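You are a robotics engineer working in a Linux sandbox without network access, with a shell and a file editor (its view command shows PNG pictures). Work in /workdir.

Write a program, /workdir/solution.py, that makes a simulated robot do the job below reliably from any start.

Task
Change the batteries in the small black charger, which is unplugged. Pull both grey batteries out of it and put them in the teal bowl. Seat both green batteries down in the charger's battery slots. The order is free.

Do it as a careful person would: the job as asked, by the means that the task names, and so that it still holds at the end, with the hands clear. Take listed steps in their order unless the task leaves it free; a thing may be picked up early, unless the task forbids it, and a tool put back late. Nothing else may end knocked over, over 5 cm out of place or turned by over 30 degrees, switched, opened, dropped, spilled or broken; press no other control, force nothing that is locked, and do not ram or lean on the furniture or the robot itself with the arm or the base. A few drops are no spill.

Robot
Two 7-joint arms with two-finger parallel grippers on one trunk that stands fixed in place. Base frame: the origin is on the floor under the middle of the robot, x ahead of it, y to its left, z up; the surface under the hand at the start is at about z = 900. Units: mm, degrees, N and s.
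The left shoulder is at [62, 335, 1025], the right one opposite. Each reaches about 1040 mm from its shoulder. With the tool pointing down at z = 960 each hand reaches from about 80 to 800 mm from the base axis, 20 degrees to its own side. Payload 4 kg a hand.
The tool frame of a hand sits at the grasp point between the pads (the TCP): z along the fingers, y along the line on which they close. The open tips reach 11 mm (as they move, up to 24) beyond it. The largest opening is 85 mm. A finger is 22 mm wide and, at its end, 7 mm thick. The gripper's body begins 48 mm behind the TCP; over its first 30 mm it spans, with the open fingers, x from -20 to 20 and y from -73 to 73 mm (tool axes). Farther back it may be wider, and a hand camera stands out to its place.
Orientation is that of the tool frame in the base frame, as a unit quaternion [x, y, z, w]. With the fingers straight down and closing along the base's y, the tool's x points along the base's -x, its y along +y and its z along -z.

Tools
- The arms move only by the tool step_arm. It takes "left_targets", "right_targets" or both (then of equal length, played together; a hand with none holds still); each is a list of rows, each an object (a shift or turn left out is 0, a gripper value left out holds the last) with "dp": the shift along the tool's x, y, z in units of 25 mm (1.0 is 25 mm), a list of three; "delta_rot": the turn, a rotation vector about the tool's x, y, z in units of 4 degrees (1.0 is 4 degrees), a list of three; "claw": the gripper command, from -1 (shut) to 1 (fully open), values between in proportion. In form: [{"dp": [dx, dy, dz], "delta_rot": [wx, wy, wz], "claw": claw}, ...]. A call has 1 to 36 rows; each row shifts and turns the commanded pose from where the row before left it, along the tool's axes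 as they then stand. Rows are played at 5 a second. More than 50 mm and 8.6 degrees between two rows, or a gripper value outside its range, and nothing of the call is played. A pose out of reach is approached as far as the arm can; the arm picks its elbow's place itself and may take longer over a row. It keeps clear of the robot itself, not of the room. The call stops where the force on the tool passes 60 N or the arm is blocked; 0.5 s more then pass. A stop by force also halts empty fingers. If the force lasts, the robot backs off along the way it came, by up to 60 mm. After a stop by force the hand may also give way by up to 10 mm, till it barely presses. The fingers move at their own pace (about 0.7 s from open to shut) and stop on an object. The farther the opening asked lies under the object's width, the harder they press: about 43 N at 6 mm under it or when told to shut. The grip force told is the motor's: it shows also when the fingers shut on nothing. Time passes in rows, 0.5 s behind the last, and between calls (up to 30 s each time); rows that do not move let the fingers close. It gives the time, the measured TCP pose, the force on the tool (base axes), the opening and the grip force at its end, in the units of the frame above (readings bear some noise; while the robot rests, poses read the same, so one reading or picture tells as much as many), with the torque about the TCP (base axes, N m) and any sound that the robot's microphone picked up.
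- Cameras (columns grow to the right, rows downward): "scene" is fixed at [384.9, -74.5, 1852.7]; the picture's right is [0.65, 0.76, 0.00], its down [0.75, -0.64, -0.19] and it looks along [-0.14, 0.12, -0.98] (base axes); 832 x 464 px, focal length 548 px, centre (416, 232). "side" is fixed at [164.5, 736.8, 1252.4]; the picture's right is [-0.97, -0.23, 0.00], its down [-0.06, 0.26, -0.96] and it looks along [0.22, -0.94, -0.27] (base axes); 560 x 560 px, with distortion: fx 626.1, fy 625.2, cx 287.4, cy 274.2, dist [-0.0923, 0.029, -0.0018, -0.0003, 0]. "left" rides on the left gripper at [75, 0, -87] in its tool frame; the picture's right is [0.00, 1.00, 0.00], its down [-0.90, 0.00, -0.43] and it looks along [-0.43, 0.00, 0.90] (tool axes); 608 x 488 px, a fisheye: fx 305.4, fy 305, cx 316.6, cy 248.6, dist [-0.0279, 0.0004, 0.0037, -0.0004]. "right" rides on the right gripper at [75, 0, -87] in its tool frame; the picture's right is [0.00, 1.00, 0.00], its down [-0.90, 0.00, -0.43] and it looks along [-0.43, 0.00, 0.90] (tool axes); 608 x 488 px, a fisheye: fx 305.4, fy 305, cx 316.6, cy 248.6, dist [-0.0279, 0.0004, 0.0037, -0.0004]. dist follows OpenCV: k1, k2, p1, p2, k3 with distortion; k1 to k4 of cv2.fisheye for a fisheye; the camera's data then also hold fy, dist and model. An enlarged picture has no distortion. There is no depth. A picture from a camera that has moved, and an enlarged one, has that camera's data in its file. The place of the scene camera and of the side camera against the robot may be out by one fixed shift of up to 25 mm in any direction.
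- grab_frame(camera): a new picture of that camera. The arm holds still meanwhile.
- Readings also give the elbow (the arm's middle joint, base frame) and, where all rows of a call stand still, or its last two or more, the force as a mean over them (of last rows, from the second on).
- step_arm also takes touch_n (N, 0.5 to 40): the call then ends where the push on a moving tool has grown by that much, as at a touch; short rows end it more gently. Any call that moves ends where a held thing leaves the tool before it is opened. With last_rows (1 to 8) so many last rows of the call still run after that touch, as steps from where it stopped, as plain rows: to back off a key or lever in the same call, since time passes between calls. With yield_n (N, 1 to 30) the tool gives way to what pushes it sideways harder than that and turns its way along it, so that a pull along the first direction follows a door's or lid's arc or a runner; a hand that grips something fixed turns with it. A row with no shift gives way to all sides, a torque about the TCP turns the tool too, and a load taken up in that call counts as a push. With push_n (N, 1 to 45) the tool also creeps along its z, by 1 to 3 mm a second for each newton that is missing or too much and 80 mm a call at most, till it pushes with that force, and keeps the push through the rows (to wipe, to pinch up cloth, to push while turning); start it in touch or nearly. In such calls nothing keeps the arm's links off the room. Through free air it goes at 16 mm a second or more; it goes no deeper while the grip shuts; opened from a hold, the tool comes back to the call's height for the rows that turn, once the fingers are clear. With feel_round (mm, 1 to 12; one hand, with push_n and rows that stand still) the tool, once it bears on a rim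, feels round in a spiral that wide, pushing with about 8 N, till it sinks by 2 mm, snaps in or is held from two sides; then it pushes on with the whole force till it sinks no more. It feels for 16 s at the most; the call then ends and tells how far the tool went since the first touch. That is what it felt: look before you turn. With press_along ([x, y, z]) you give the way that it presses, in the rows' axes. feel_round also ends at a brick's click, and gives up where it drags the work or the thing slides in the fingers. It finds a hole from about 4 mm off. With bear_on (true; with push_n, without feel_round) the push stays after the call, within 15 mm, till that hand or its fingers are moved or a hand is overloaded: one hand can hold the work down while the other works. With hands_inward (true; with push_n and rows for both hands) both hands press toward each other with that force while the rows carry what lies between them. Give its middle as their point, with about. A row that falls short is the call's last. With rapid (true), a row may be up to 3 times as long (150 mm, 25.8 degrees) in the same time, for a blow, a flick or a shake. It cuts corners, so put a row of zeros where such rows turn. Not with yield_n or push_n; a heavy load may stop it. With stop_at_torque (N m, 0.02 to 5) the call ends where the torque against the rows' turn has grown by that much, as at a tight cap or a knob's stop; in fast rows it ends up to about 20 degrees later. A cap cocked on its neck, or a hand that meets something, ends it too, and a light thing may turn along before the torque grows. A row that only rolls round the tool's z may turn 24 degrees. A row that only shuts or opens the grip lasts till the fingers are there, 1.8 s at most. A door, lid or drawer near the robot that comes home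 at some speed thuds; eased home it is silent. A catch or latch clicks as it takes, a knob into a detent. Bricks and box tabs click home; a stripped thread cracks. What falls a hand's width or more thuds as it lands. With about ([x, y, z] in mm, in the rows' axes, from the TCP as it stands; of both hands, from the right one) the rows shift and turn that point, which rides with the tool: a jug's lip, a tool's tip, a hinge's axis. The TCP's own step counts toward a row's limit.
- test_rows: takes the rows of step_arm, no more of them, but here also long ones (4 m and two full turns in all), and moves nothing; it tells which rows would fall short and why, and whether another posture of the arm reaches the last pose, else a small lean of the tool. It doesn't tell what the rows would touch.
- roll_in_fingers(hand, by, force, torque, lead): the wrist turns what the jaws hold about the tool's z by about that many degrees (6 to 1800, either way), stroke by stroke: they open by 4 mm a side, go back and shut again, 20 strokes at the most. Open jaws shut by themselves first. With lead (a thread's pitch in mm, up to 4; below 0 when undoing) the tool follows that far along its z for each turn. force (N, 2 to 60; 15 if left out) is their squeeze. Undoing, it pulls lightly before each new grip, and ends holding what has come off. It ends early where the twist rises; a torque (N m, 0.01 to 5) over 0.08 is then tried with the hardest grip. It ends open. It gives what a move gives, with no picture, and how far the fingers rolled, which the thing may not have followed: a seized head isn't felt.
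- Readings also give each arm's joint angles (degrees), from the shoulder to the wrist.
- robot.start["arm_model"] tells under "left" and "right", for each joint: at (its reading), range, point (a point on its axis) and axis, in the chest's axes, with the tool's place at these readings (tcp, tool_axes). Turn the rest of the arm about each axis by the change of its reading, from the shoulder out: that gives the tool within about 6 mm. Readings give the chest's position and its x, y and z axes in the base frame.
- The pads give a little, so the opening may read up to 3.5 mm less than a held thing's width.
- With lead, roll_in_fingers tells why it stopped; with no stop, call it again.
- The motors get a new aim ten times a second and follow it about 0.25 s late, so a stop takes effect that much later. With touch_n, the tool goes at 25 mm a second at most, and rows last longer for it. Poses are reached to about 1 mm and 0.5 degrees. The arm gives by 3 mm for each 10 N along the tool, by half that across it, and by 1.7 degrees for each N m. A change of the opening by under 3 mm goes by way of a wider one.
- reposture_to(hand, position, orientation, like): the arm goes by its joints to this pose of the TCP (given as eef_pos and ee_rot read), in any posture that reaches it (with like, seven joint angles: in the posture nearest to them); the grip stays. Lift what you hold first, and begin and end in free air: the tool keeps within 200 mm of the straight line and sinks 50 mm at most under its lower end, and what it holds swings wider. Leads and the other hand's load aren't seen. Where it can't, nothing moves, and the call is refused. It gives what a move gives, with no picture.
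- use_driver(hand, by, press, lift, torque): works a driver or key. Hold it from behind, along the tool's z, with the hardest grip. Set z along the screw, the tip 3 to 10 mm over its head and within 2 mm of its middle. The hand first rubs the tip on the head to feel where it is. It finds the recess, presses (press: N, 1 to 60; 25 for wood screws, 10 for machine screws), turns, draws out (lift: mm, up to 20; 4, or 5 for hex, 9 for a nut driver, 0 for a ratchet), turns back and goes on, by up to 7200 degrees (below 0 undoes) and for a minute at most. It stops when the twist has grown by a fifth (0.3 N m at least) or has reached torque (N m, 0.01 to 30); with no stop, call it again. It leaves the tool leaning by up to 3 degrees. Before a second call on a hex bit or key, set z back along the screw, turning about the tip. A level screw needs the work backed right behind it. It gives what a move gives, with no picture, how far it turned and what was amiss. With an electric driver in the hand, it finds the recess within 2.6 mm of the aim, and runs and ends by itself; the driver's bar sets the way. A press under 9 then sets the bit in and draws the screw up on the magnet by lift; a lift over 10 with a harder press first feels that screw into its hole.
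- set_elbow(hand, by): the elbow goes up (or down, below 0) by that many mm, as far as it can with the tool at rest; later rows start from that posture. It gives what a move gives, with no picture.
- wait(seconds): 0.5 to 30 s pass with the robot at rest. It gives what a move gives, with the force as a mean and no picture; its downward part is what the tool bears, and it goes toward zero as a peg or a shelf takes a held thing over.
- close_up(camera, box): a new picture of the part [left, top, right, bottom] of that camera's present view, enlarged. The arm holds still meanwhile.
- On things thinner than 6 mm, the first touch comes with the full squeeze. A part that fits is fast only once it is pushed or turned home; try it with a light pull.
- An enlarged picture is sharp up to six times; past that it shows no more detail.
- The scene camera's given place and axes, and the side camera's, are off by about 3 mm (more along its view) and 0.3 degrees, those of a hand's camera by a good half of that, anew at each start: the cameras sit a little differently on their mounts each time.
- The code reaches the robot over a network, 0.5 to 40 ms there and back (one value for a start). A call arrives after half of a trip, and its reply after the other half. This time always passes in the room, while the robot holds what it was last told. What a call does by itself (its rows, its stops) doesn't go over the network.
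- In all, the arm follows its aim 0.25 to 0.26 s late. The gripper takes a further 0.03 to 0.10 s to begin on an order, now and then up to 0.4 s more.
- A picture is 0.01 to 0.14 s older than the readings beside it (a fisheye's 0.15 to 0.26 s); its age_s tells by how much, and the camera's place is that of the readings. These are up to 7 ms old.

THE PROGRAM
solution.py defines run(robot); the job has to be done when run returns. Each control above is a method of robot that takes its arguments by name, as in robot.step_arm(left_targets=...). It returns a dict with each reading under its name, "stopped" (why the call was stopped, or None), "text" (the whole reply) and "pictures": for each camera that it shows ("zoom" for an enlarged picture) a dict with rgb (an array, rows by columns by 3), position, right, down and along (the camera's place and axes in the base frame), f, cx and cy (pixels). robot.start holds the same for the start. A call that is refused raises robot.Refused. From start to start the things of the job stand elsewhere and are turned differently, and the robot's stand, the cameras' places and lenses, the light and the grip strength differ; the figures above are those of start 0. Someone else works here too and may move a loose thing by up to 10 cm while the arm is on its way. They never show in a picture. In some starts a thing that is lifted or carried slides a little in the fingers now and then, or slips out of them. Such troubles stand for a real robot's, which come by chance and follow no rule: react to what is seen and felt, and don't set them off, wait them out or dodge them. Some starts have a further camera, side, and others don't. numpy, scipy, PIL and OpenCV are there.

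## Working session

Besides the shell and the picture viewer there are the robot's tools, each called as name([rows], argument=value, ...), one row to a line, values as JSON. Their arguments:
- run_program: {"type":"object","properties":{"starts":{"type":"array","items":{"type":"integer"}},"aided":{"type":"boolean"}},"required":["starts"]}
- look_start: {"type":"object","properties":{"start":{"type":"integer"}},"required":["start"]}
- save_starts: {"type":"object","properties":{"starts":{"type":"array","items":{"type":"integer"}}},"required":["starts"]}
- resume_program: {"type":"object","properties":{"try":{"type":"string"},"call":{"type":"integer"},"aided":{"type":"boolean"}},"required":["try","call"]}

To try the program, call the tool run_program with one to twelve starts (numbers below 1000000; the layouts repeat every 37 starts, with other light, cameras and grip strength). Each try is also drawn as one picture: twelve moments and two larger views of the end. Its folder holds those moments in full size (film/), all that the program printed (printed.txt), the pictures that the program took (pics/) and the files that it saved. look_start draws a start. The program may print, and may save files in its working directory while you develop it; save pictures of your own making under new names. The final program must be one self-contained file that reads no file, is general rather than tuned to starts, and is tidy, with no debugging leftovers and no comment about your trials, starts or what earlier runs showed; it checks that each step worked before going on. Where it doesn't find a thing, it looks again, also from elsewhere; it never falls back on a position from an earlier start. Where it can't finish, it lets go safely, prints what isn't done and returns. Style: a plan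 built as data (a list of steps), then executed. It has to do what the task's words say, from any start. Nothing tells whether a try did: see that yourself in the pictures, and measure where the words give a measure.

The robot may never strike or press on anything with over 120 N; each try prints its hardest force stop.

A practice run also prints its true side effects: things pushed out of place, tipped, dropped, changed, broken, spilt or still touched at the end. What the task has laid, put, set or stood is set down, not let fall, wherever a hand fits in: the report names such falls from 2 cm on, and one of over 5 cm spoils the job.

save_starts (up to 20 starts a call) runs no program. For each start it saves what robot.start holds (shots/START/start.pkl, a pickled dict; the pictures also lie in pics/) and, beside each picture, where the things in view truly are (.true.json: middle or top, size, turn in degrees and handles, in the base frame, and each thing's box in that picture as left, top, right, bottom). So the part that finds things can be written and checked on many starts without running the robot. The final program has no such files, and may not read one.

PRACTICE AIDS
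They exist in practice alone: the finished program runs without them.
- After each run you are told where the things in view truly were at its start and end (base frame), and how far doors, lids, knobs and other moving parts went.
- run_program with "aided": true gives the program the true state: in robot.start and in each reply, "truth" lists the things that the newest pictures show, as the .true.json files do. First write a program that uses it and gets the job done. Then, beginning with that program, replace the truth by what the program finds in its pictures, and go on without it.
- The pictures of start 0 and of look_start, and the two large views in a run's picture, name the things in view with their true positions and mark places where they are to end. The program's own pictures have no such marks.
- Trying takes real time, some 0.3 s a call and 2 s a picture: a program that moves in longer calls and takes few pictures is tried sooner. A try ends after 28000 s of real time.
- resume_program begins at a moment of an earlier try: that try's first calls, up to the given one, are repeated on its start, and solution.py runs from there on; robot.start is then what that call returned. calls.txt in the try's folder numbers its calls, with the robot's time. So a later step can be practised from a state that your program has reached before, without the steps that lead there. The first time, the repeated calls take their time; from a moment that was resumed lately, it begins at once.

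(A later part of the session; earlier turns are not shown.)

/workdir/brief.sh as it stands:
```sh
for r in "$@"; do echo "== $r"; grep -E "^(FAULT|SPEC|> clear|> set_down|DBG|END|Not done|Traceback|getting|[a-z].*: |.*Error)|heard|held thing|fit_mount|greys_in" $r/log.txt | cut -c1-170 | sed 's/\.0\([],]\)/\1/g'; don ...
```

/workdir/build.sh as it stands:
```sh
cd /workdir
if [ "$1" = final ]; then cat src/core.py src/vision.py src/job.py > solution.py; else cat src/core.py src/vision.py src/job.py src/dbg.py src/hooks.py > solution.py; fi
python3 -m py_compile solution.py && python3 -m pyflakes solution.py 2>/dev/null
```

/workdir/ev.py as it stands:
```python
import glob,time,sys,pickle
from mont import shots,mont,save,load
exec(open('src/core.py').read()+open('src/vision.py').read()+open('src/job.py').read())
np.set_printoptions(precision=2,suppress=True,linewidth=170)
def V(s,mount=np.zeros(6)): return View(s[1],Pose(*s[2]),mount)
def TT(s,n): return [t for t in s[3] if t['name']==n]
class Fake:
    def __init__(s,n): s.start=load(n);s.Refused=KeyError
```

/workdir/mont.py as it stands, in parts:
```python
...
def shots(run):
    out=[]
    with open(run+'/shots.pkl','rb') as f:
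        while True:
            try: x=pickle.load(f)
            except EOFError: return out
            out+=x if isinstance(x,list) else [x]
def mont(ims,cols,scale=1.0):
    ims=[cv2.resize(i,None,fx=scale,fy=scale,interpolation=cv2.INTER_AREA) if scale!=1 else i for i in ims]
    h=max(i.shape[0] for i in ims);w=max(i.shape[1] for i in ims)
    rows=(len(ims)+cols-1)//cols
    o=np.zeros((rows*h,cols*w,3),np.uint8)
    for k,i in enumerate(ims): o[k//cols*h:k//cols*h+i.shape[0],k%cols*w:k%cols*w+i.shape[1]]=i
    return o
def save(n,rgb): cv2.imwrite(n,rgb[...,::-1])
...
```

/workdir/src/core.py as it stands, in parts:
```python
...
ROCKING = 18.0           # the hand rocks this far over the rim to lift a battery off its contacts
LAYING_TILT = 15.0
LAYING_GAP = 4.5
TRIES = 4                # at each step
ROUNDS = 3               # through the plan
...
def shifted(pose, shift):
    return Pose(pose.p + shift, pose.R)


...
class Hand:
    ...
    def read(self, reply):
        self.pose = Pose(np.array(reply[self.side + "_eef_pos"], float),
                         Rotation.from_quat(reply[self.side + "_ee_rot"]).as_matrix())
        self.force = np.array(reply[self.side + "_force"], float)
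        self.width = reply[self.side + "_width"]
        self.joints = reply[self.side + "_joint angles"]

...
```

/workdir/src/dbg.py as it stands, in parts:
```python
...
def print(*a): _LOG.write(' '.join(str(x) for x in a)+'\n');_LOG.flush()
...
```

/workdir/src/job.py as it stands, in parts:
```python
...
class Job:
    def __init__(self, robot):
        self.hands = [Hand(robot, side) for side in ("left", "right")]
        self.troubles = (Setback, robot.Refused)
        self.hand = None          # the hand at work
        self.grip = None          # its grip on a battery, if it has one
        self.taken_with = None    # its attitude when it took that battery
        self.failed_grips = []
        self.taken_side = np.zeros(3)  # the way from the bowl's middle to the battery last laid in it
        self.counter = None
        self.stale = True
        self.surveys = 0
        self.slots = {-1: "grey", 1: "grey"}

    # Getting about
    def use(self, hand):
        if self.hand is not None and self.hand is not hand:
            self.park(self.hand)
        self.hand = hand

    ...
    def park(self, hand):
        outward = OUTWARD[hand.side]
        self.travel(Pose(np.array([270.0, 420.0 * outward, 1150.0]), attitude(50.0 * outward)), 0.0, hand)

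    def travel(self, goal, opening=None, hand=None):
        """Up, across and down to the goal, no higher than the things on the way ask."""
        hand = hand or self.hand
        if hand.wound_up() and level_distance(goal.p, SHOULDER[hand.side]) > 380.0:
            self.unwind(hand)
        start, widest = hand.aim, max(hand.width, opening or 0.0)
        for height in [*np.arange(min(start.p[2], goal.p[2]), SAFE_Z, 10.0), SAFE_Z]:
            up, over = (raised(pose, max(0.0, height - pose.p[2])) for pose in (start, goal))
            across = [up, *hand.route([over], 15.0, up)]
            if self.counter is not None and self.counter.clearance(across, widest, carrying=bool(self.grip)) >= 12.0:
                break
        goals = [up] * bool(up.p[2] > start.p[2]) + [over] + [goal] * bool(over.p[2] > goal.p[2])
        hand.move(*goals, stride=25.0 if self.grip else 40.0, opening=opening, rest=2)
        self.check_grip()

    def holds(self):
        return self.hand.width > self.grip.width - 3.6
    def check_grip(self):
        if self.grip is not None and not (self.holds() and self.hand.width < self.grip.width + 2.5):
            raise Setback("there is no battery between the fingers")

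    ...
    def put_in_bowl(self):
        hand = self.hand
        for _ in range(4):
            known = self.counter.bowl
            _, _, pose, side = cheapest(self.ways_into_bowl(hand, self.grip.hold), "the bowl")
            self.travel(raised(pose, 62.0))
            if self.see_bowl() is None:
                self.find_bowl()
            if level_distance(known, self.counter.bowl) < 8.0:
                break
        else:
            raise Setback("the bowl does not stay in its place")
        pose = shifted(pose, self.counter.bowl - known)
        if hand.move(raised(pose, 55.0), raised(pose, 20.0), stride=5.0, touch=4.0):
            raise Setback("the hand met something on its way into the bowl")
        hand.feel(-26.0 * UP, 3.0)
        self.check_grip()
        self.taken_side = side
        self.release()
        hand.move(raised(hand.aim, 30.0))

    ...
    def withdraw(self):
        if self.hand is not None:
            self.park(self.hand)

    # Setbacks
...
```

run_program(starts=[81,82,87,88,89,91])

```text
start 81: the program ran to its end; ended at 379 s after 218 calls; force stops 0; side effects: none; picture: runs/029_start81/film.png
truly, at the start (base frame, mm): spent battery middle [537.0, 18.0, 932.0], turned 90.0 degrees; teal baby bowl middle [347.0, -69.0, 921.0], turned 128.0 degrees; spent battery middle [536.0, 42.0, 932.0], turned 90.0 degrees; rechargeable battery middle [324.0, 322.0, 907.0], turned 90.0 degrees; battery charger bay top [537.0, 30.0, 921.0], turned -90.0 degrees; rechargeable battery middle [558.0, 136.0, 907.0], turned 90.0 degrees; iron heat dial middle [590.0, 285.0, 979.0], turned to 0.0 degrees (shut 0.0, open 270.0); iron middle [590.0, 300.0, 976.0], turned -90.0 degrees; empty drink can middle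 [350.0, -270.0, 957.0], turned 90.0 degrees; battery charger right contact spring middle [565.0, 17.0, 928.0], slid to 0.9 (shut 0.0, open 4.0); battery charger middle [530.0, 30.0, 916.0], turned -90.0 degrees; battery charger left contact spring middle [565.0, 43.0, 928.0], slid to 0.9 (shut 0.0, open 4.0); face flannel middle [553.0, 499.0, 901.0]; battery charger cord middle [624.0, 14.0, 922.0]; nappy unit top drawer middle [442.0, 254.0, 758.0], slid to 0.0 (shut 0.0, open 400.0); can crusher lever middle [538.0, -450.0, 1153.0], turned to 50.0 degrees (shut -8.0, open 50.0)
truly, at the end (base frame, mm): spent battery middle [347.0, -86.0, 911.0], turned 89.0 degrees; teal baby bowl middle [347.0, -69.0, 921.0], turned 128.0 degrees; spent battery middle [348.0, -48.0, 911.0], turned 86.0 degrees; rechargeable battery middle [534.0, 19.0, 931.0], turned -90.0 degrees; battery charger bay top [535.0, 31.0, 921.0], turned -90.0 degrees; rechargeable battery middle [534.0, 42.0, 931.0], turned 90.0 degrees; empty drink can middle [350.0, -270.0, 957.0], turned 90.0 degrees; can crusher lever middle [538.0, -450.0, 1153.0], turned to 50.0 degrees (shut -8.0, open 50.0); face flannel middle [553.0, 499.0, 901.0]; iron heat dial middle [590.0, 285.0, 979.0], turned to 0.0 degrees (shut 0.0, open 270.0); iron middle [590.0, 300.0, 976.0], turned -90.0 degrees; dog unit drawer middle [441.0, -321.0, 756.0], slid to 0.0 (shut 0.0, open 400.0)
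truly, parts that move: iron heat dial turns from 0 (shut) to 270 (open) degrees: 0 at the start, 0 to 0 on the way, 0 at the end; battery charger right contact spring slides from 0 (shut) to 4 (open) mm: 0.9 at the start, -0 to 1.4 on the way, 1.4 at the end; battery charger left contact spring slides from 0 (shut) to 4 (open) mm: 0.9 at the start, -0 to 1.4 on the way, 1.4 at the end; nappy unit top drawer slides from 0 (shut) to 400 (open) mm: 0 at the start, 0 to 0 on the way, 0 at the end; can crusher lever turns from -8 (shut) to 50 (open) degrees: 50 at the start, 50 to 50 on the way, 50 at the end; dog unit drawer slides from 0 (shut) to 400 (open) mm: 0 at the start, 0 to 0 on the way, 0 at the end; nappy unit second drawer slides from 0 (shut) to 400 (open) mm: 0 at the start, 0 to 0 on the way, 0 at the end

start 82: the program ran to its end; ended at 476 s after 263 calls; force stops 0; side effects: none; picture: runs/029_start82/film.png
truly, at the start (base frame, mm): spent battery middle [637.0, 18.0, 932.0], turned 90.0 degrees; teal baby bowl middle [416.0, -89.0, 921.0], turned -42.0 degrees; spent battery middle [636.0, 42.0, 932.0], turned 90.0 degrees; rechargeable battery middle [526.0, 294.0, 907.0], turned 90.0 degrees; battery charger bay top [637.0, 30.0, 921.0], turned -90.0 degrees; rechargeable battery middle [469.0, 133.0, 907.0], turned 90.0 degrees; empty drink can middle [450.0, -270.0, 957.0], turned 90.0 degrees; battery charger middle [630.0, 30.0, 916.0], turned -90.0 degrees; battery charger right contact spring middle [665.0, 17.0, 928.0], slid to 0.9 (shut 0.0, open 4.0); battery charger left contact spring middle [665.0, 43.0, 928.0], slid to 0.9 (shut 0.0, open 4.0); iron heat dial middle [690.0, 285.0, 979.0], turned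 to 0.0 degrees (shut 0.0, open 270.0); can crusher lever middle [638.0, -450.0, 1153.0], turned to 50.0 degrees (shut -8.0, open 50.0)
truly, at the end (base frame, mm): spent battery middle [415.0, -108.0, 911.0], turned 89.0 degrees; teal baby bowl middle [416.0, -89.0, 921.0], turned -42.0 degrees; spent battery middle [417.0, -77.0, 911.0], turned 89.0 degrees; rechargeable battery middle [631.0, 22.0, 931.0], turned -91.0 degrees; battery charger bay top [632.0, 34.0, 921.0], turned -91.0 degrees; rechargeable battery middle [632.0, 46.0, 931.0], turned 89.0 degrees; empty drink can middle [450.0, -270.0, 957.0], turned 90.0 degrees; can crusher lever middle [638.0, -450.0, 1153.0], turned to 50.0 degrees (shut -8.0, open 50.0)
truly, parts that move: battery charger right contact spring slides from 0 (shut) to 4 (open) mm: 0.9 at the start, -0 to 1.4 on the way, 1.4 at the end; battery charger left contact spring slides from 0 (shut) to 4 (open) mm: 0.9 at the start, -0 to 1.5 on the way, 1.4 at the end; iron heat dial turns from 0 (shut) to 270 (open) degrees: 0 at the start, 0 to 0 on the way, 0 at the end; can crusher lever turns from -8 (shut) to 50 (open) degrees: 50 at the start, 50 to 50 on the way, 50 at the end; nappy unit top drawer slides from 0 (shut) to 400 (open) mm: 0 at the start, 0 to 0 on the way, 0 at the end; dog unit drawer slides from 0 (shut) to 400 (open) mm: 0 at the start, 0 to 0 on the way, 0 at the end; nappy unit second drawer slides from 0 (shut) to 400 (open) mm: 0 at the start, 0 to 0 on the way, 0 at the end

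start 87: the program ran to its end; ended at 402 s after 224 calls; force stops 0; side effects: none; picture: runs/029_start87/film.png
truly, at the start (base frame, mm): spent battery middle [587.0, 18.0, 932.0], turned 90.0 degrees; teal baby bowl middle [573.0, -205.0, 921.0], turned 27.0 degrees; spent battery middle [587.0, 42.0, 932.0], turned 90.0 degrees; rechargeable battery middle [409.0, 384.0, 907.0], turned 90.0 degrees; battery charger bay top [587.0, 30.0, 921.0], turned -90.0 degrees; rechargeable battery middle [566.0, -56.0, 907.0], turned 90.0 degrees; empty drink can middle [400.0, -270.0, 957.0], turned 90.0 degrees; can crusher lever middle [588.0, -450.0, 1153.0], turned to 50.0 degrees (shut -8.0, open 50.0); battery charger right contact spring middle [615.0, 17.0, 928.0], slid to 0.9 (shut 0.0, open 4.0); battery charger middle [580.0, 30.0, 916.0], turned -90.0 degrees; battery charger left contact spring middle [615.0, 43.0, 928.0], slid to 0.9 (shut 0.0, open 4.0); battery charger cord middle [674.0, 14.0, 922.0]; iron heat dial middle [640.0, 285.0, 979.0], turned to 0.0 degrees (shut 0.0, open 270.0); dog unit drawer middle [491.0, -321.0, 756.0], slid to 0.0 (shut 0.0, open 400.0); iron middle [640.0, 300.0, 976.0], turned -90.0 degrees; battery charger plug middle [760.0, 30.0, 921.0], turned -90.0 degrees
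truly, at the end (base frame, mm): spent battery middle [569.0, -220.0, 911.0], turned 74.0 degrees; teal baby bowl middle [575.0, -203.0, 921.0], turned 27.0 degrees; spent battery middle [574.0, -193.0, 911.0], turned 74.0 degrees; rechargeable battery middle [585.0, 18.0, 931.0], turned -90.0 degrees; battery charger bay top [585.0, 30.0, 921.0], turned -90.0 degrees; rechargeable battery middle [585.0, 43.0, 931.0], turned -90.0 degrees; empty drink can middle [400.0, -270.0, 957.0], turned 90.0 degrees; can crusher lever middle [588.0, -450.0, 1153.0], turned to 50.0 degrees (shut -8.0, open 50.0); face flannel middle [604.0, 499.0, 901.0]; iron heat dial middle [640.0, 285.0, 979.0], turned to 0.0 degrees (shut 0.0, open 270.0)
truly, parts that move: can crusher lever turns from -8 (shut) to 50 (open) degrees: 50 at the start, 50 to 50 on the way, 50 at the end; battery charger right contact spring slides from 0 (shut) to 4 (open) mm: 0.9 at the start, -0 to 1.4 on the way, 1.4 at the end; battery charger left contact spring slides from 0 (shut) to 4 (open) mm: 0.9 at the start, -0 to 1.4 on the way, 1.4 at the end; iron heat dial turns from 0 (shut) to 270 (open) degrees: 0 at the start, 0 to 0 on the way, 0 at the end; dog unit drawer slides from 0 (shut) to 400 (open) mm: 0 at the start, 0 to 0 on the way, 0 at the end; nappy unit top drawer slides from 0 (shut) to 400 (open) mm: 0 at the start, 0 to 0 on the way, 0 at the end; nappy unit second drawer slides from 0 (shut) to 400 (open) mm: 0 at the start, 0 to 0 on the way, 0 at the end

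start 88: the program ran to its end; ended at 376 s after 215 calls; force stops 0; side effects: none; picture: runs/029_start88/film.png
truly, at the start (base frame, mm): spent battery middle [587.0, -32.0, 932.0], turned 90.0 degrees; teal baby bowl middle [388.0, -117.0, 921.0], turned -73.0 degrees; spent battery middle [587.0, -8.0, 932.0], turned 90.0 degrees; rechargeable battery middle [362.0, 50.0, 907.0], turned 90.0 degrees; battery charger bay top [587.0, -20.0, 921.0], turned -90.0 degrees; rechargeable battery middle [505.0, -81.0, 907.0], turned 90.0 degrees; iron heat dial middle [640.0, 235.0, 979.0], turned to 0.0 degrees (shut 0.0, open 270.0); iron middle [640.0, 250.0, 976.0], turned -90.0 degrees; empty drink can middle [400.0, -320.0, 957.0], turned 90.0 degrees; battery charger left contact spring middle [615.0, -7.0, 928.0], slid to 0.9 (shut 0.0, open 4.0); battery charger middle [580.0, -20.0, 916.0], turned -90.0 degrees; battery charger right contact spring middle [615.0, -33.0, 928.0], slid to 0.9 (shut 0.0, open 4.0); nappy unit top drawer middle [492.0, 204.0, 758.0], slid to 0.0 (shut 0.0, open 400.0); battery charger cord middle [674.0, -36.0, 922.0]; face flannel middle [604.0, 449.0, 901.0]; can crusher lever middle [588.0, -500.0, 1153.0], turned to 50.0 degrees (shut -8.0, open 50.0)
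truly, at the end (base frame, mm): spent battery middle [388.0, -132.0, 911.0], turned 90.0 degrees; teal baby bowl middle [388.0, -117.0, 921.0], turned -73.0 degrees; spent battery middle [385.0, -101.0, 911.0], turned 91.0 degrees; rechargeable battery middle [583.0, -8.0, 931.0], turned -91.0 degrees; battery charger bay top [583.0, -19.0, 921.0], turned -91.0 degrees; rechargeable battery middle [583.0, -31.0, 931.0], turned 89.0 degrees; empty drink can middle [400.0, -320.0, 957.0], turned 90.0 degrees; can crusher lever middle [588.0, -500.0, 1153.0], turned to 50.0 degrees (shut -8.0, open 50.0); hand brush middle [360.0, 810.0, 939.0], turned -90.0 degrees; face flannel middle [604.0, 449.0, 901.0]; iron heat dial middle [640.0, 235.0, 979.0], turned to 0.0 degrees (shut 0.0, open 270.0)
truly, parts that move: iron heat dial turns from 0 (shut) to 270 (open) degrees: 0 at the start, 0 to 0 on the way, 0 at the end; battery charger left contact spring slides from 0 (shut) to 4 (open) mm: 0.9 at the start, -0 to 1.4 on the way, 1.4 at the end; battery charger right contact spring slides from 0 (shut) to 4 (open) mm: 0.9 at the start, -0 to 1.5 on the way, 1.4 at the end; nappy unit top drawer slides from 0 (shut) to 400 (open) mm: 0 at the start, 0 to 0 on the way, 0 at the end; can crusher lever turns from -8 (shut) to 50 (open) degrees: 50 at the start, 50 to 50 on the way, 50 at the end; dog unit drawer slides from 0 (shut) to 400 (open) mm: 0 at the start, 0 to 0 on the way, 0 at the end; nappy unit second drawer slides from 0 (shut) to 400 (open) mm: 0 at the start, 0 to 0 on the way, 0 at the end

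start 89: the program ran to its end; ended at 1371 s after 773 calls; force stops 0; side effects: none; picture: runs/029_start89/film.png
truly, at the start (base frame, mm): spent battery middle [537.0, 18.0, 932.0], turned 90.0 degrees; teal baby bowl middle [489.0, -208.0, 921.0], turned -130.0 degrees; spent battery middle [536.0, 42.0, 932.0], turned 90.0 degrees; rechargeable battery middle [306.0, 230.0, 907.0], turned 90.0 degrees; battery charger bay top [537.0, 30.0, 921.0], turned -90.0 degrees; rechargeable battery middle [303.0, -130.0, 907.0], turned 90.0 degrees; empty drink can middle [350.0, -270.0, 957.0], turned 90.0 degrees; battery charger left contact spring middle [565.0, 43.0, 928.0], slid to 0.9 (shut 0.0, open 4.0); iron heat dial middle [590.0, 285.0, 979.0], turned to 0.0 degrees (shut 0.0, open 270.0); battery charger middle [530.0, 30.0, 916.0], turned -90.0 degrees; battery charger right contact spring middle [565.0, 17.0, 928.0], slid to 0.9 (shut 0.0, open 4.0); iron middle [590.0, 300.0, 976.0], turned -90.0 degrees; battery charger cord middle [624.0, 14.0, 922.0]; can crusher lever middle [538.0, -450.0, 1153.0], turned to 50.0 degrees (shut -8.0, open 50.0); battery charger plug middle [710.0, 30.0, 921.0], turned -90.0 degrees; nappy unit top drawer middle [442.0, 254.0, 758.0], slid to 0.0 (shut 0.0, open 400.0)
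truly, at the end (base frame, mm): spent battery middle [489.0, -197.0, 911.0], turned 90.0 degrees; teal baby bowl middle [489.0, -208.0, 921.0], turned -130.0 degrees; spent battery middle [488.0, -196.0, 924.0], turned 89.0 degrees; rechargeable battery middle [535.0, 17.0, 931.0], turned -90.0 degrees; battery charger bay top [535.0, 30.0, 921.0], turned -90.0 degrees; rechargeable battery middle [535.0, 44.0, 931.0], turned -90.0 degrees; empty drink can middle [350.0, -270.0, 957.0], turned 90.0 degrees; can crusher lever middle [538.0, -450.0, 1153.0], turned to 50.0 degrees (shut -8.0, open 50.0); face flannel middle [553.0, 499.0, 901.0]; iron heat dial middle [590.0, 285.0, 979.0], turned to 0.0 degrees (shut 0.0, open 270.0); iron middle [590.0, 300.0, 976.0], turned -90.0 degrees; dog unit drawer middle [441.0, -321.0, 756.0], slid to 0.0 (shut 0.0, open 400.0)
truly, parts that move: battery charger left contact spring slides from 0 (shut) to 4 (open) mm: 0.9 at the start, -0 to 1.4 on the way, 1.4 at the end; iron heat dial turns from 0 (shut) to 270 (open) degrees: 0 at the start, 0 to 0 on the way, 0 at the end; battery charger right contact spring slides from 0 (shut) to 4 (open) mm: 0.9 at the start, -0 to 1.4 on the way, 1.4 at the end; can crusher lever turns from -8 (shut) to 50 (open) degrees: 50 at the start, 50 to 50 on the way, 50 at the end; nappy unit top drawer slides from 0 (shut) to 400 (open) mm: 0 at the start, 0 to 0 on the way, 0 at the end; dog unit drawer slides from 0 (shut) to 400 (open) mm: 0 at the start, 0 to 0 on the way, 0 at the end; nappy unit second drawer slides from 0 (shut) to 400 (open) mm: 0 at the start, 0 to 0 on the way, 0 at the end

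start 91: the program ran to its end; ended at 402 s after 225 calls; force stops 0; side effects: none; picture: runs/029_start91/film.png
truly, at the start (base frame, mm): spent battery middle [537.0, 18.0, 932.0], turned 90.0 degrees; teal baby bowl middle [396.0, -106.0, 921.0], turned -113.0 degrees; spent battery middle [537.0, 42.0, 932.0], turned 90.0 degrees; rechargeable battery middle [246.0, 342.0, 907.0], turned 90.0 degrees; battery charger bay top [537.0, 30.0, 921.0], turned -90.0 degrees; rechargeable battery middle [472.0, 114.0, 907.0], turned 90.0 degrees; empty drink can middle [350.0, -270.0, 957.0], turned 90.0 degrees; battery charger right contact spring middle [565.0, 17.0, 928.0], slid to 0.9 (shut 0.0, open 4.0); battery charger middle [530.0, 30.0, 916.0], turned -90.0 degrees; battery charger left contact spring middle [565.0, 43.0, 928.0], slid to 0.9 (shut 0.0, open 4.0); iron heat dial middle [590.0, 285.0, 979.0], turned to 0.0 degrees (shut 0.0, open 270.0); battery charger cord middle [624.0, 14.0, 922.0]; iron middle [590.0, 300.0, 976.0], turned -90.0 degrees; can crusher lever middle [538.0, -450.0, 1153.0], turned to 50.0 degrees (shut -8.0, open 50.0); battery charger plug middle [710.0, 30.0, 921.0], turned -90.0 degrees; face flannel middle [554.0, 499.0, 901.0]
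truly, at the end (base frame, mm): spent battery middle [395.0, -118.0, 911.0], turned -90.0 degrees; teal baby bowl middle [396.0, -106.0, 921.0], turned -113.0 degrees; spent battery middle [395.0, -93.0, 911.0], turned 91.0 degrees; rechargeable battery middle [532.0, 17.0, 931.0], turned -90.0 degrees; battery charger bay top [532.0, 29.0, 921.0], turned -90.0 degrees; rechargeable battery middle [532.0, 42.0, 931.0], turned -90.0 degrees; empty drink can middle [350.0, -270.0, 957.0], turned 90.0 degrees; can crusher lever middle [538.0, -450.0, 1153.0], turned to 50.0 degrees (shut -8.0, open 50.0); face flannel middle [554.0, 499.0, 901.0]; iron heat dial middle [590.0, 285.0, 979.0], turned to 0.0 degrees (shut 0.0, open 270.0); iron middle [590.0, 300.0, 976.0], turned -90.0 degrees; dog unit drawer middle [441.0, -321.0, 756.0], slid to 0.0 (shut 0.0, open 400.0)
truly, parts that move: battery charger right contact spring slides from 0 (shut) to 4 (open) mm: 0.9 at the start, -0 to 1.4 on the way, 1.4 at the end; battery charger left contact spring slides from 0 (shut) to 4 (open) mm: 0.9 at the start, -0 to 1.4 on the way, 1.4 at the end; iron heat dial turns from 0 (shut) to 270 (open) degrees: 0 at the start, 0 to 0 on the way, 0 at the end; can crusher lever turns from -8 (shut) to 50 (open) degrees: 50 at the start, 50 to 50 on the way, 50 at the end; dog unit drawer slides from 0 (shut) to 400 (open) mm: 0 at the start, 0 to 0 on the way, 0 at the end; nappy unit top drawer slides from 0 (shut) to 400 (open) mm: 0 at the start, 0 to 0 on the way, 0 at the end; nappy unit second drawer slides from 0 (shut) to 400 (open) mm: 0 at the start, 0 to 0 on the way, 0 at the end
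```

```bash
cd /workdir; for r in 81 82 87 88 91; do sh brief.sh runs/029_start$r | grep -v -E "fit_mount|SPEC|greys_in|held thing left the tool\)" | cut -c1-120; done; sh brief.sh runs/029_start89 | grep -v -E "fit_mount|SPEC" | head -8 | cut -c1-120;  python3 - <<'EOF'
from ev import *
ims=[]
for n in (81,82,87,88,89,91):
    A=shots(f'runs/029_start{n}')
    s=[s for s in A if 'face_charger' in s[0]][-1]
    ims.append(cv2.resize(s[1]['rgb'],(220,220),interpolation=cv2.INTER_AREA))
save('v/a.png',mont(ims,6))
EOF
```

```text
== runs/029_start81
FAULT drop in put_in_bowl 3 row 4 of 15
> clear_charger {-1: None, 1: 'grey'}
> set_down [396, 112, 907]
FAULT drop in lay_in 2 row 4 of 6
> clear_charger {-1: None, 1: 'green'}
> set_down [540, -80, 907]
END calls 218 shots 67 cpu 73 t 378.8
== runs/029_start82
pull the first grey battery out and put it in the bowl: the fingers did not get down beside the battery
FAULT drop in pull 6 row 6 of 6
> clear_charger {-1: None, 1: 'grey'}
FAULT drop in take 1 row 5 of 5
> clear_charger {-1: None, 1: None}
seat a green battery in the left slot: the green battery is not down in its slot
> set_down [516, 88, 907]
END calls 263 shots 73 cpu 77 t 475.8
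== runs/029_start87
FAULT drop in pull 6 row 6 of 6
> clear_charger {-1: None, 1: 'grey'}
FAULT drop in lay_in 2 row 4 of 6
> clear_charger {-1: None, 1: 'green'}
> set_down [468, 64, 907]
END calls 224 shots 68 cpu 78 t 401.5
== runs/029_start88
FAULT drop in pull 3 row 2 of 6
> clear_charger {-1: 'grey', 1: 'grey'}
pull the first grey battery out and put it in the bowl: the fingers did not get down beside the battery
FAULT drop in lay_in 1 row 6 of 28
> clear_charger {-1: None, 1: None}
END calls 215 shots 65 cpu 70 t 375.5
== runs/029_start91
FAULT drop in pull 3 row 4 of 6
> clear_charger {-1: 'grey', 1: 'grey'}
pull the first grey battery out and put it in the bowl: the fingers did not get down beside the battery
pull the first grey battery out and put it in the bowl: the fingers did not get down beside the battery
FAULT drop in lay_in 6 row 21 of 26
> clear_charger {-1: None, 1: 'seated'}
END calls 225 shots 67 cpu 77 t 402.1
== runs/029_start89
FAULT drop in put_in_bowl 3 row 8 of 15
pull the first grey battery out and put it in the bowl: the right hand did not arrive (the held thing left the tool)
> clear_charger {-1: None, 1: 'grey'}
> greys_in_bowl 1.28
see both grey batteries in the bowl: no loose grey battery is to be seen
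> clear_charger {-1: None, 1: None}
> greys_in_bowl 1.27
```

View /workdir/v/a.png

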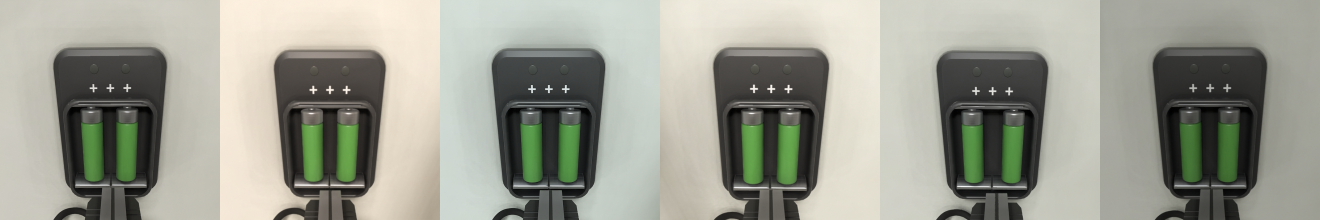

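```bash
cd /workdir; F='s/yaw-\?0\.[0-9] //; s/  */ /g; s/, /,/g; s/lean\[ */[/; s/\.0\([],]\)/\1/g; s/ J\[[^]]*\]//'
f=runs/029_start82/log.txt; grep fit_mount $f;  grep -B16 -A18 -m1 "did not get down" $f | grep -v "^  shot" | sed "$F" | cut -c1-130; echo; grep -B28 -m1 "not down in its slot" $f | grep -v "^  shot" | sed "$F" | cut -c1-130
```

```text
> fit_mount ([0.1, -0.3, 0.01, 0.05, -0.03, -0.01],0.09)
> fit_mount ([1.37, -1.14, 2.63, 0.04, 0.14, -0.08],0.29)
> fit_mount ([0.1,-0.3,0.01,0.05,-0.03,-0.01],0.09)
 #30 t62.9 r n27 [655.5,30.2,996.6] [3.7 -5.9] F[0.8,0.3,-0.4] w0.1 
> see_charger ([635.74,29.97,931],[1,-0,0])
> battery_in (grey,[637.79,17.03,931],[-1,0.03,0])
 #32 t64.9 r n4 [634.9,17,967] [7. -0.1] F[-0.9,-0.2,0.4] w16.0 
> see_charger ([634.84,29.68,931],[1,0,-0])
 #34 t66.4 r n2 [634.9,14.6,970.4] [7. -0.2] F[0.3,0.2,-0.4] w16.0 
 #35 t69.0 r n14 [636.3,13.3,957.3] [6.9 -0.2] F[-0.3,-0.4,0.3] w16.0 TOUCH 
 #36 t70.2 r n3 [634.2,16,968.2] [7. 0.4] F[-0.5,-0.3,-0.4] w16.0 
 #37 t72.8 r n14 [634.6,15.8,955.7] [7. 0.3] F[-0.3,-0.5,0.9] w16.0 TOUCH 
 #38 t74.0 r n3 [634.9,15.3,968.3] [7.1 0.2] F[0.4,-0.8,1] w16.0 
 #39 t74.9 r n2 [634.7,15.4,969.6] [7.1 0.2] F[-0.2,0.7,0.9] w16.0 
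 #40 t75.8 r n2 [634.8,14.1,969.9] [7.1 0.2] F[-0.7,-0.6,0.4] w16.0 
 #41 t78.3 r n14 [635.2,13.4,957.5] [7.1 0.2] F[0.4,0.1,0.1] w16.0 TOUCH 
pull the first grey battery out and put it in the bowl: the fingers did not get down beside the battery
 #42 t79.6 r n4 [634.8,9,986.7] [7.1 0.1] F[-0.1,-0.4,-0.8] w16.0 
> choose_pull Way(5,right,[634.8 15.2 951.3],y0,(-1,7.00,([0,0,20.5],0.00)))
 #43 t81.8 r n3 [653.7,31,996.6] [3.9 -6.1] F[-0.5,0.5,-0.5] w16.0 
> see_charger ([635.91,29.75,931],[1,0,-0])
> battery_in (grey,[637.1,16.74,931],[-1,0.03,0])
 #45 t83.8 r n4 [634,16,967.8] [6.9 -0.3] F[0.7,-0.2,-0.2] w16.0 
> see_charger ([636,29.82,931],[1,0,-0])
 #47 t85.4 r n2 [637.1,15.2,969.4] [6.8 -0.3] F[-0.4,0.3,-0.5] w16.0 
 #48 t86.3 r n2 [637.1,15.2,969.9] [6.9 -0.3] F[-0.8,0,-0.3] w16.0 
 #49 t87.3 r n2 [635.7,15.5,969] [6.9 -0.3] F[-0.4,0.7,0.5] w16.0 
 #50 t90.2 r n14 [636.1,15.8,952.1] [6.8 -0.3] F[-0.3,0.2,0.3] w16.0 TOUCH 
 #51 t91.8 r n4 [636,15.7,952.1] [6.8 -0.3] F[-0.8,-0.9,0.3] w13.4 
 #52 t92.7 r n2 [635.8,16.1,952] [6.8 -0.6] F[0.9,-0.7,3.7] w13.4 
 #53 t95.0 r n9 [635.6,9.1,956] [25.2 -0.1] F[0.9,-0.4,3.6] w13.4 
 #54 t96.8 r n6 [636.7,7.4,975.4] [25.1 -0.1] F[-0.3,0.4,-0.5] w13.4 

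 #170 t321.4 l n9 [450.7,150.2,926.7] yaw-171.1 [1.2 -8. ] F[-0.5,-0.2,0.1] w26.1 
 #171 t323.0 l n4 [450.7,150.2,926.7] yaw-171.1 [1.2 -8. ] F[0.5,0.8,0.1] w13.4 
 #172 t324.5 l n5 [447.2,149,952.6] yaw-171.1 [1.2 -8. ] F[-0.4,-0.6,-0.4] w13.4 
 #173 t330.7 l n28 [643.4,44,1007.6] [0.1 -7.2] F[-0.2,0.5,0.3] w13.4 
> see_charger ([636.23,31.96,931],[1,0.01,-0])
> spot_held ([8.93,0,22.25],5.84)
 #175 t333.0 l n6 [644.5,44.9,978] [-0.2 -9.2] F[0.2,0.6,-0.5] w13.4 
> see_charger ([636.81,31.7,931],[1,0.01,-0])
> spot_held ([8.33,0,22.34],5.55)
 #177 t334.6 l n2 [643.2,44.2,978] [-0.2 -9.6] F[-0.4,0.2,-0.1] w13.4 
 #178 t337.5 l n13 [642.1,43,958.7] [-0.2 -9.6] F[-0.1,0,0.6] w13.4 TOUCH 
 #179 t339.2 l n6 [637,43.1,959.4] [-0.2 -9.6] F[0.6,0.9,-0.5] w13.4 
 #180 t340.8 l n4 [637,43.1,959.3] [-0.2 -9.6] F[0.5,0.4,-0.5] w17.4 
 #181 t342.3 l n5 [633.2,42.9,983.4] [-0.2 -9.6] F[0.2,0.6,0.1] w17.4 
 #182 t343.8 l n4 [656.2,30,997.4] [-0.8 -1.7] F[0.2,0.1,-1] w17.4 
> see_charger ([632.22,31.76,931],[1,0.01,-0])
> battery_in (green,[633.59,42.39,931],[-1,-0.03,0])
 #184 t346.0 l n5 [639.5,42,974] [0.2 0. ] F[-0.1,-0.5,-0.9] w0.0 
 #185 t348.6 l n19 [640.6,42,967.5] [0. -0.5] F[-0.8,-0.3,2.7] w0.0 TOUCH 
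 #186 t349.6 l n2 [640,41.8,977.9] [0.1 0.1] F[0.1,0.7,-0.3] w0.0 
> press 5.53
 #187 t350.7 l n2 [619.1,41.8,972.1] [0.2 0.6] F[0.2,0.2,-0.4] w0.0 
 #188 t352.9 l n14 [618.8,42.6,965.5] [-0. 0.5] F[-0.2,-0.6,0.7] w0.0 TOUCH 
 #189 t353.8 l n2 [619.5,42.6,976.2] [-0. 0.5] F[0,0.8,0.1] w0.0 
> press 3.53
seat a green battery in the left slot: the green battery is not down in its slot
```

```bash
cd /workdir; cat > t33.py <<'EOF'
import re,sys,numpy as np
D=[]
for r in sys.argv[1:]:
    L=open(r+'/log.txt').read().split('\n');last=None;armed=None
    for l in L:
        m=re.match(r'> see_charger \(\[([-\d.]+), ([-\d.]+)',l)
        if m:
            x=float(m[1])
            if armed is not None and 'press_home' in shot: D.append((round(armed-x,1),r[5:]))
            armed=None;last=x
        if l.startswith('> spot_held'): armed=last
        if l.startswith('  shot'): shot=l
d=np.array([x[0] for x in D if abs(x[0])<20]);print(len(d),np.percentile(d,[0,2,10,25,50,75,90,98,100]).round(1));print(sorted(D)[:5],sorted(D)[-7:])
EOF
python3 t33.py runs/02[0-9]_*
```

```text
95 [0.4 0.6 1.  1.5 2.1 2.5 2.8 3.5 4.6]
[(0.4, '024_start87'), (0.4, '028_start86'), (0.6, '026_start90'), (0.7, '025_start118'), (0.8, '027_start96')] [(3.3, '029_start88'), (3.5, '021_start71'), (3.5, '024_start89'), (3.5, '028_start88'), (3.6, '021_start58'), (4.6, '029_start82'), (96.0, '028_start81')]
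```

```bash
cd /workdir; python3 - <<'EOF'
p='src/core.py';s=open(p).read()
def rep(a,b):
    global s
    assert s.count(a)==1,(s.count(a),a)
    s=s.replace(a,b)
rep("LAYING_TILT = 15.0\nLAYING_GAP = 4.5\n","LAYING_TILT = 15.0       # a battery goes into its slot this steeply, plus end first\nLAYING_GAP = 6.0         # and lands this far short of its contact\n")
open(p,'w').write(s)
p='src/job.py';s=open(p).read()
rep('''        self.check_grip()
        self.taken_side = side
''','''        self.check_grip()
''')
rep('''        pose = shifted(pose, self.counter.bowl - known)
''','''        pose, self.taken_side = shifted(pose, self.counter.bowl - known), side
''')
rep('''        self.hand = None          # the hand at work
        self.grip = None          # its grip on a battery, if it has one
        self.taken_with = None    # its attitude when it took that battery
''','''        self.hand = self.hands[0]      # the hand at work
        self.grip = None               # its grip on a battery, if it has one
        self.taken_with = None         # its attitude when it took that battery
''')
rep('''        self.stale = True
        self.surveys = 0
        self.slots = {-1: "grey", 1: "grey"}
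''','''        self.stale = True              # whether the counter has to be looked over anew
        self.surveys = 0
        self.slots = {-1: "grey", 1: "grey"}  # each holds "grey", None, "green" (laid in) or "seated"
''')
rep("if self.hand is not None and self.hand is not hand:","if self.hand is not hand:")
rep('''        if self.hand is not None:
            self.park(self.hand)
''','''        self.park(self.hand)
''')
open(p,'w').write(s)
EOF
sh build.sh final; awk 'length>120{print FILENAME":"FNR": "length}' src/core.py src/vision.py src/job.py; python3 - <<'EOF'
import ast,re
src=open('/workdir/solution.py').read();t=ast.parse(src)
names=[n.name for n in ast.walk(t) if isinstance(n,(ast.FunctionDef,ast.ClassDef))]+[x.id for n in t.body if isinstance(n,ast.Assign) for tt in n.targets for x in ast.walk(tt) if isinstance(x,ast.Name)]
print([n for n in set(names) if len(re.findall(r'\b'+n+r'\b',src))<2])
for f in ast.walk(t):
    if isinstance(f,ast.FunctionDef):
        st={x.id for x in ast.walk(f) if isinstance(x,ast.Name) and isinstance(x.ctx,ast.Store)}|{a.arg for a in f.args.args}
        ld={x.id for x in ast.walk(f) if isinstance(x,ast.Name) and isinstance(x.ctx,ast.Load)}
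        if st-ld-{'_','self'}: print(f.name,st-ld-{'_'})
print([a for a in set(re.findall(r'self\.(\w+)',src)) if len(re.findall(r'[. ]'+a+r'\b',src))<2])
EOF
awk 'length>120' src/job.py src/vision.py src/core.py
```

```text
src/job.py:131: 131
src/job.py:134: 134
['RIM_Z']
[]
        rise = floor + 3.6 - 0.1 * abs(pitch) - (holding(battery.middle, R, hold).p[2] - tips_below(R, 2.0 * BATTERY_RADIUS + 6.0))
        yield holding(battery.middle, R, hold), Grip(26.0, 2.0 * BATTERY_RADIUS, hold if useful else None), abs(pitch) + 2 * abs(roll)
```

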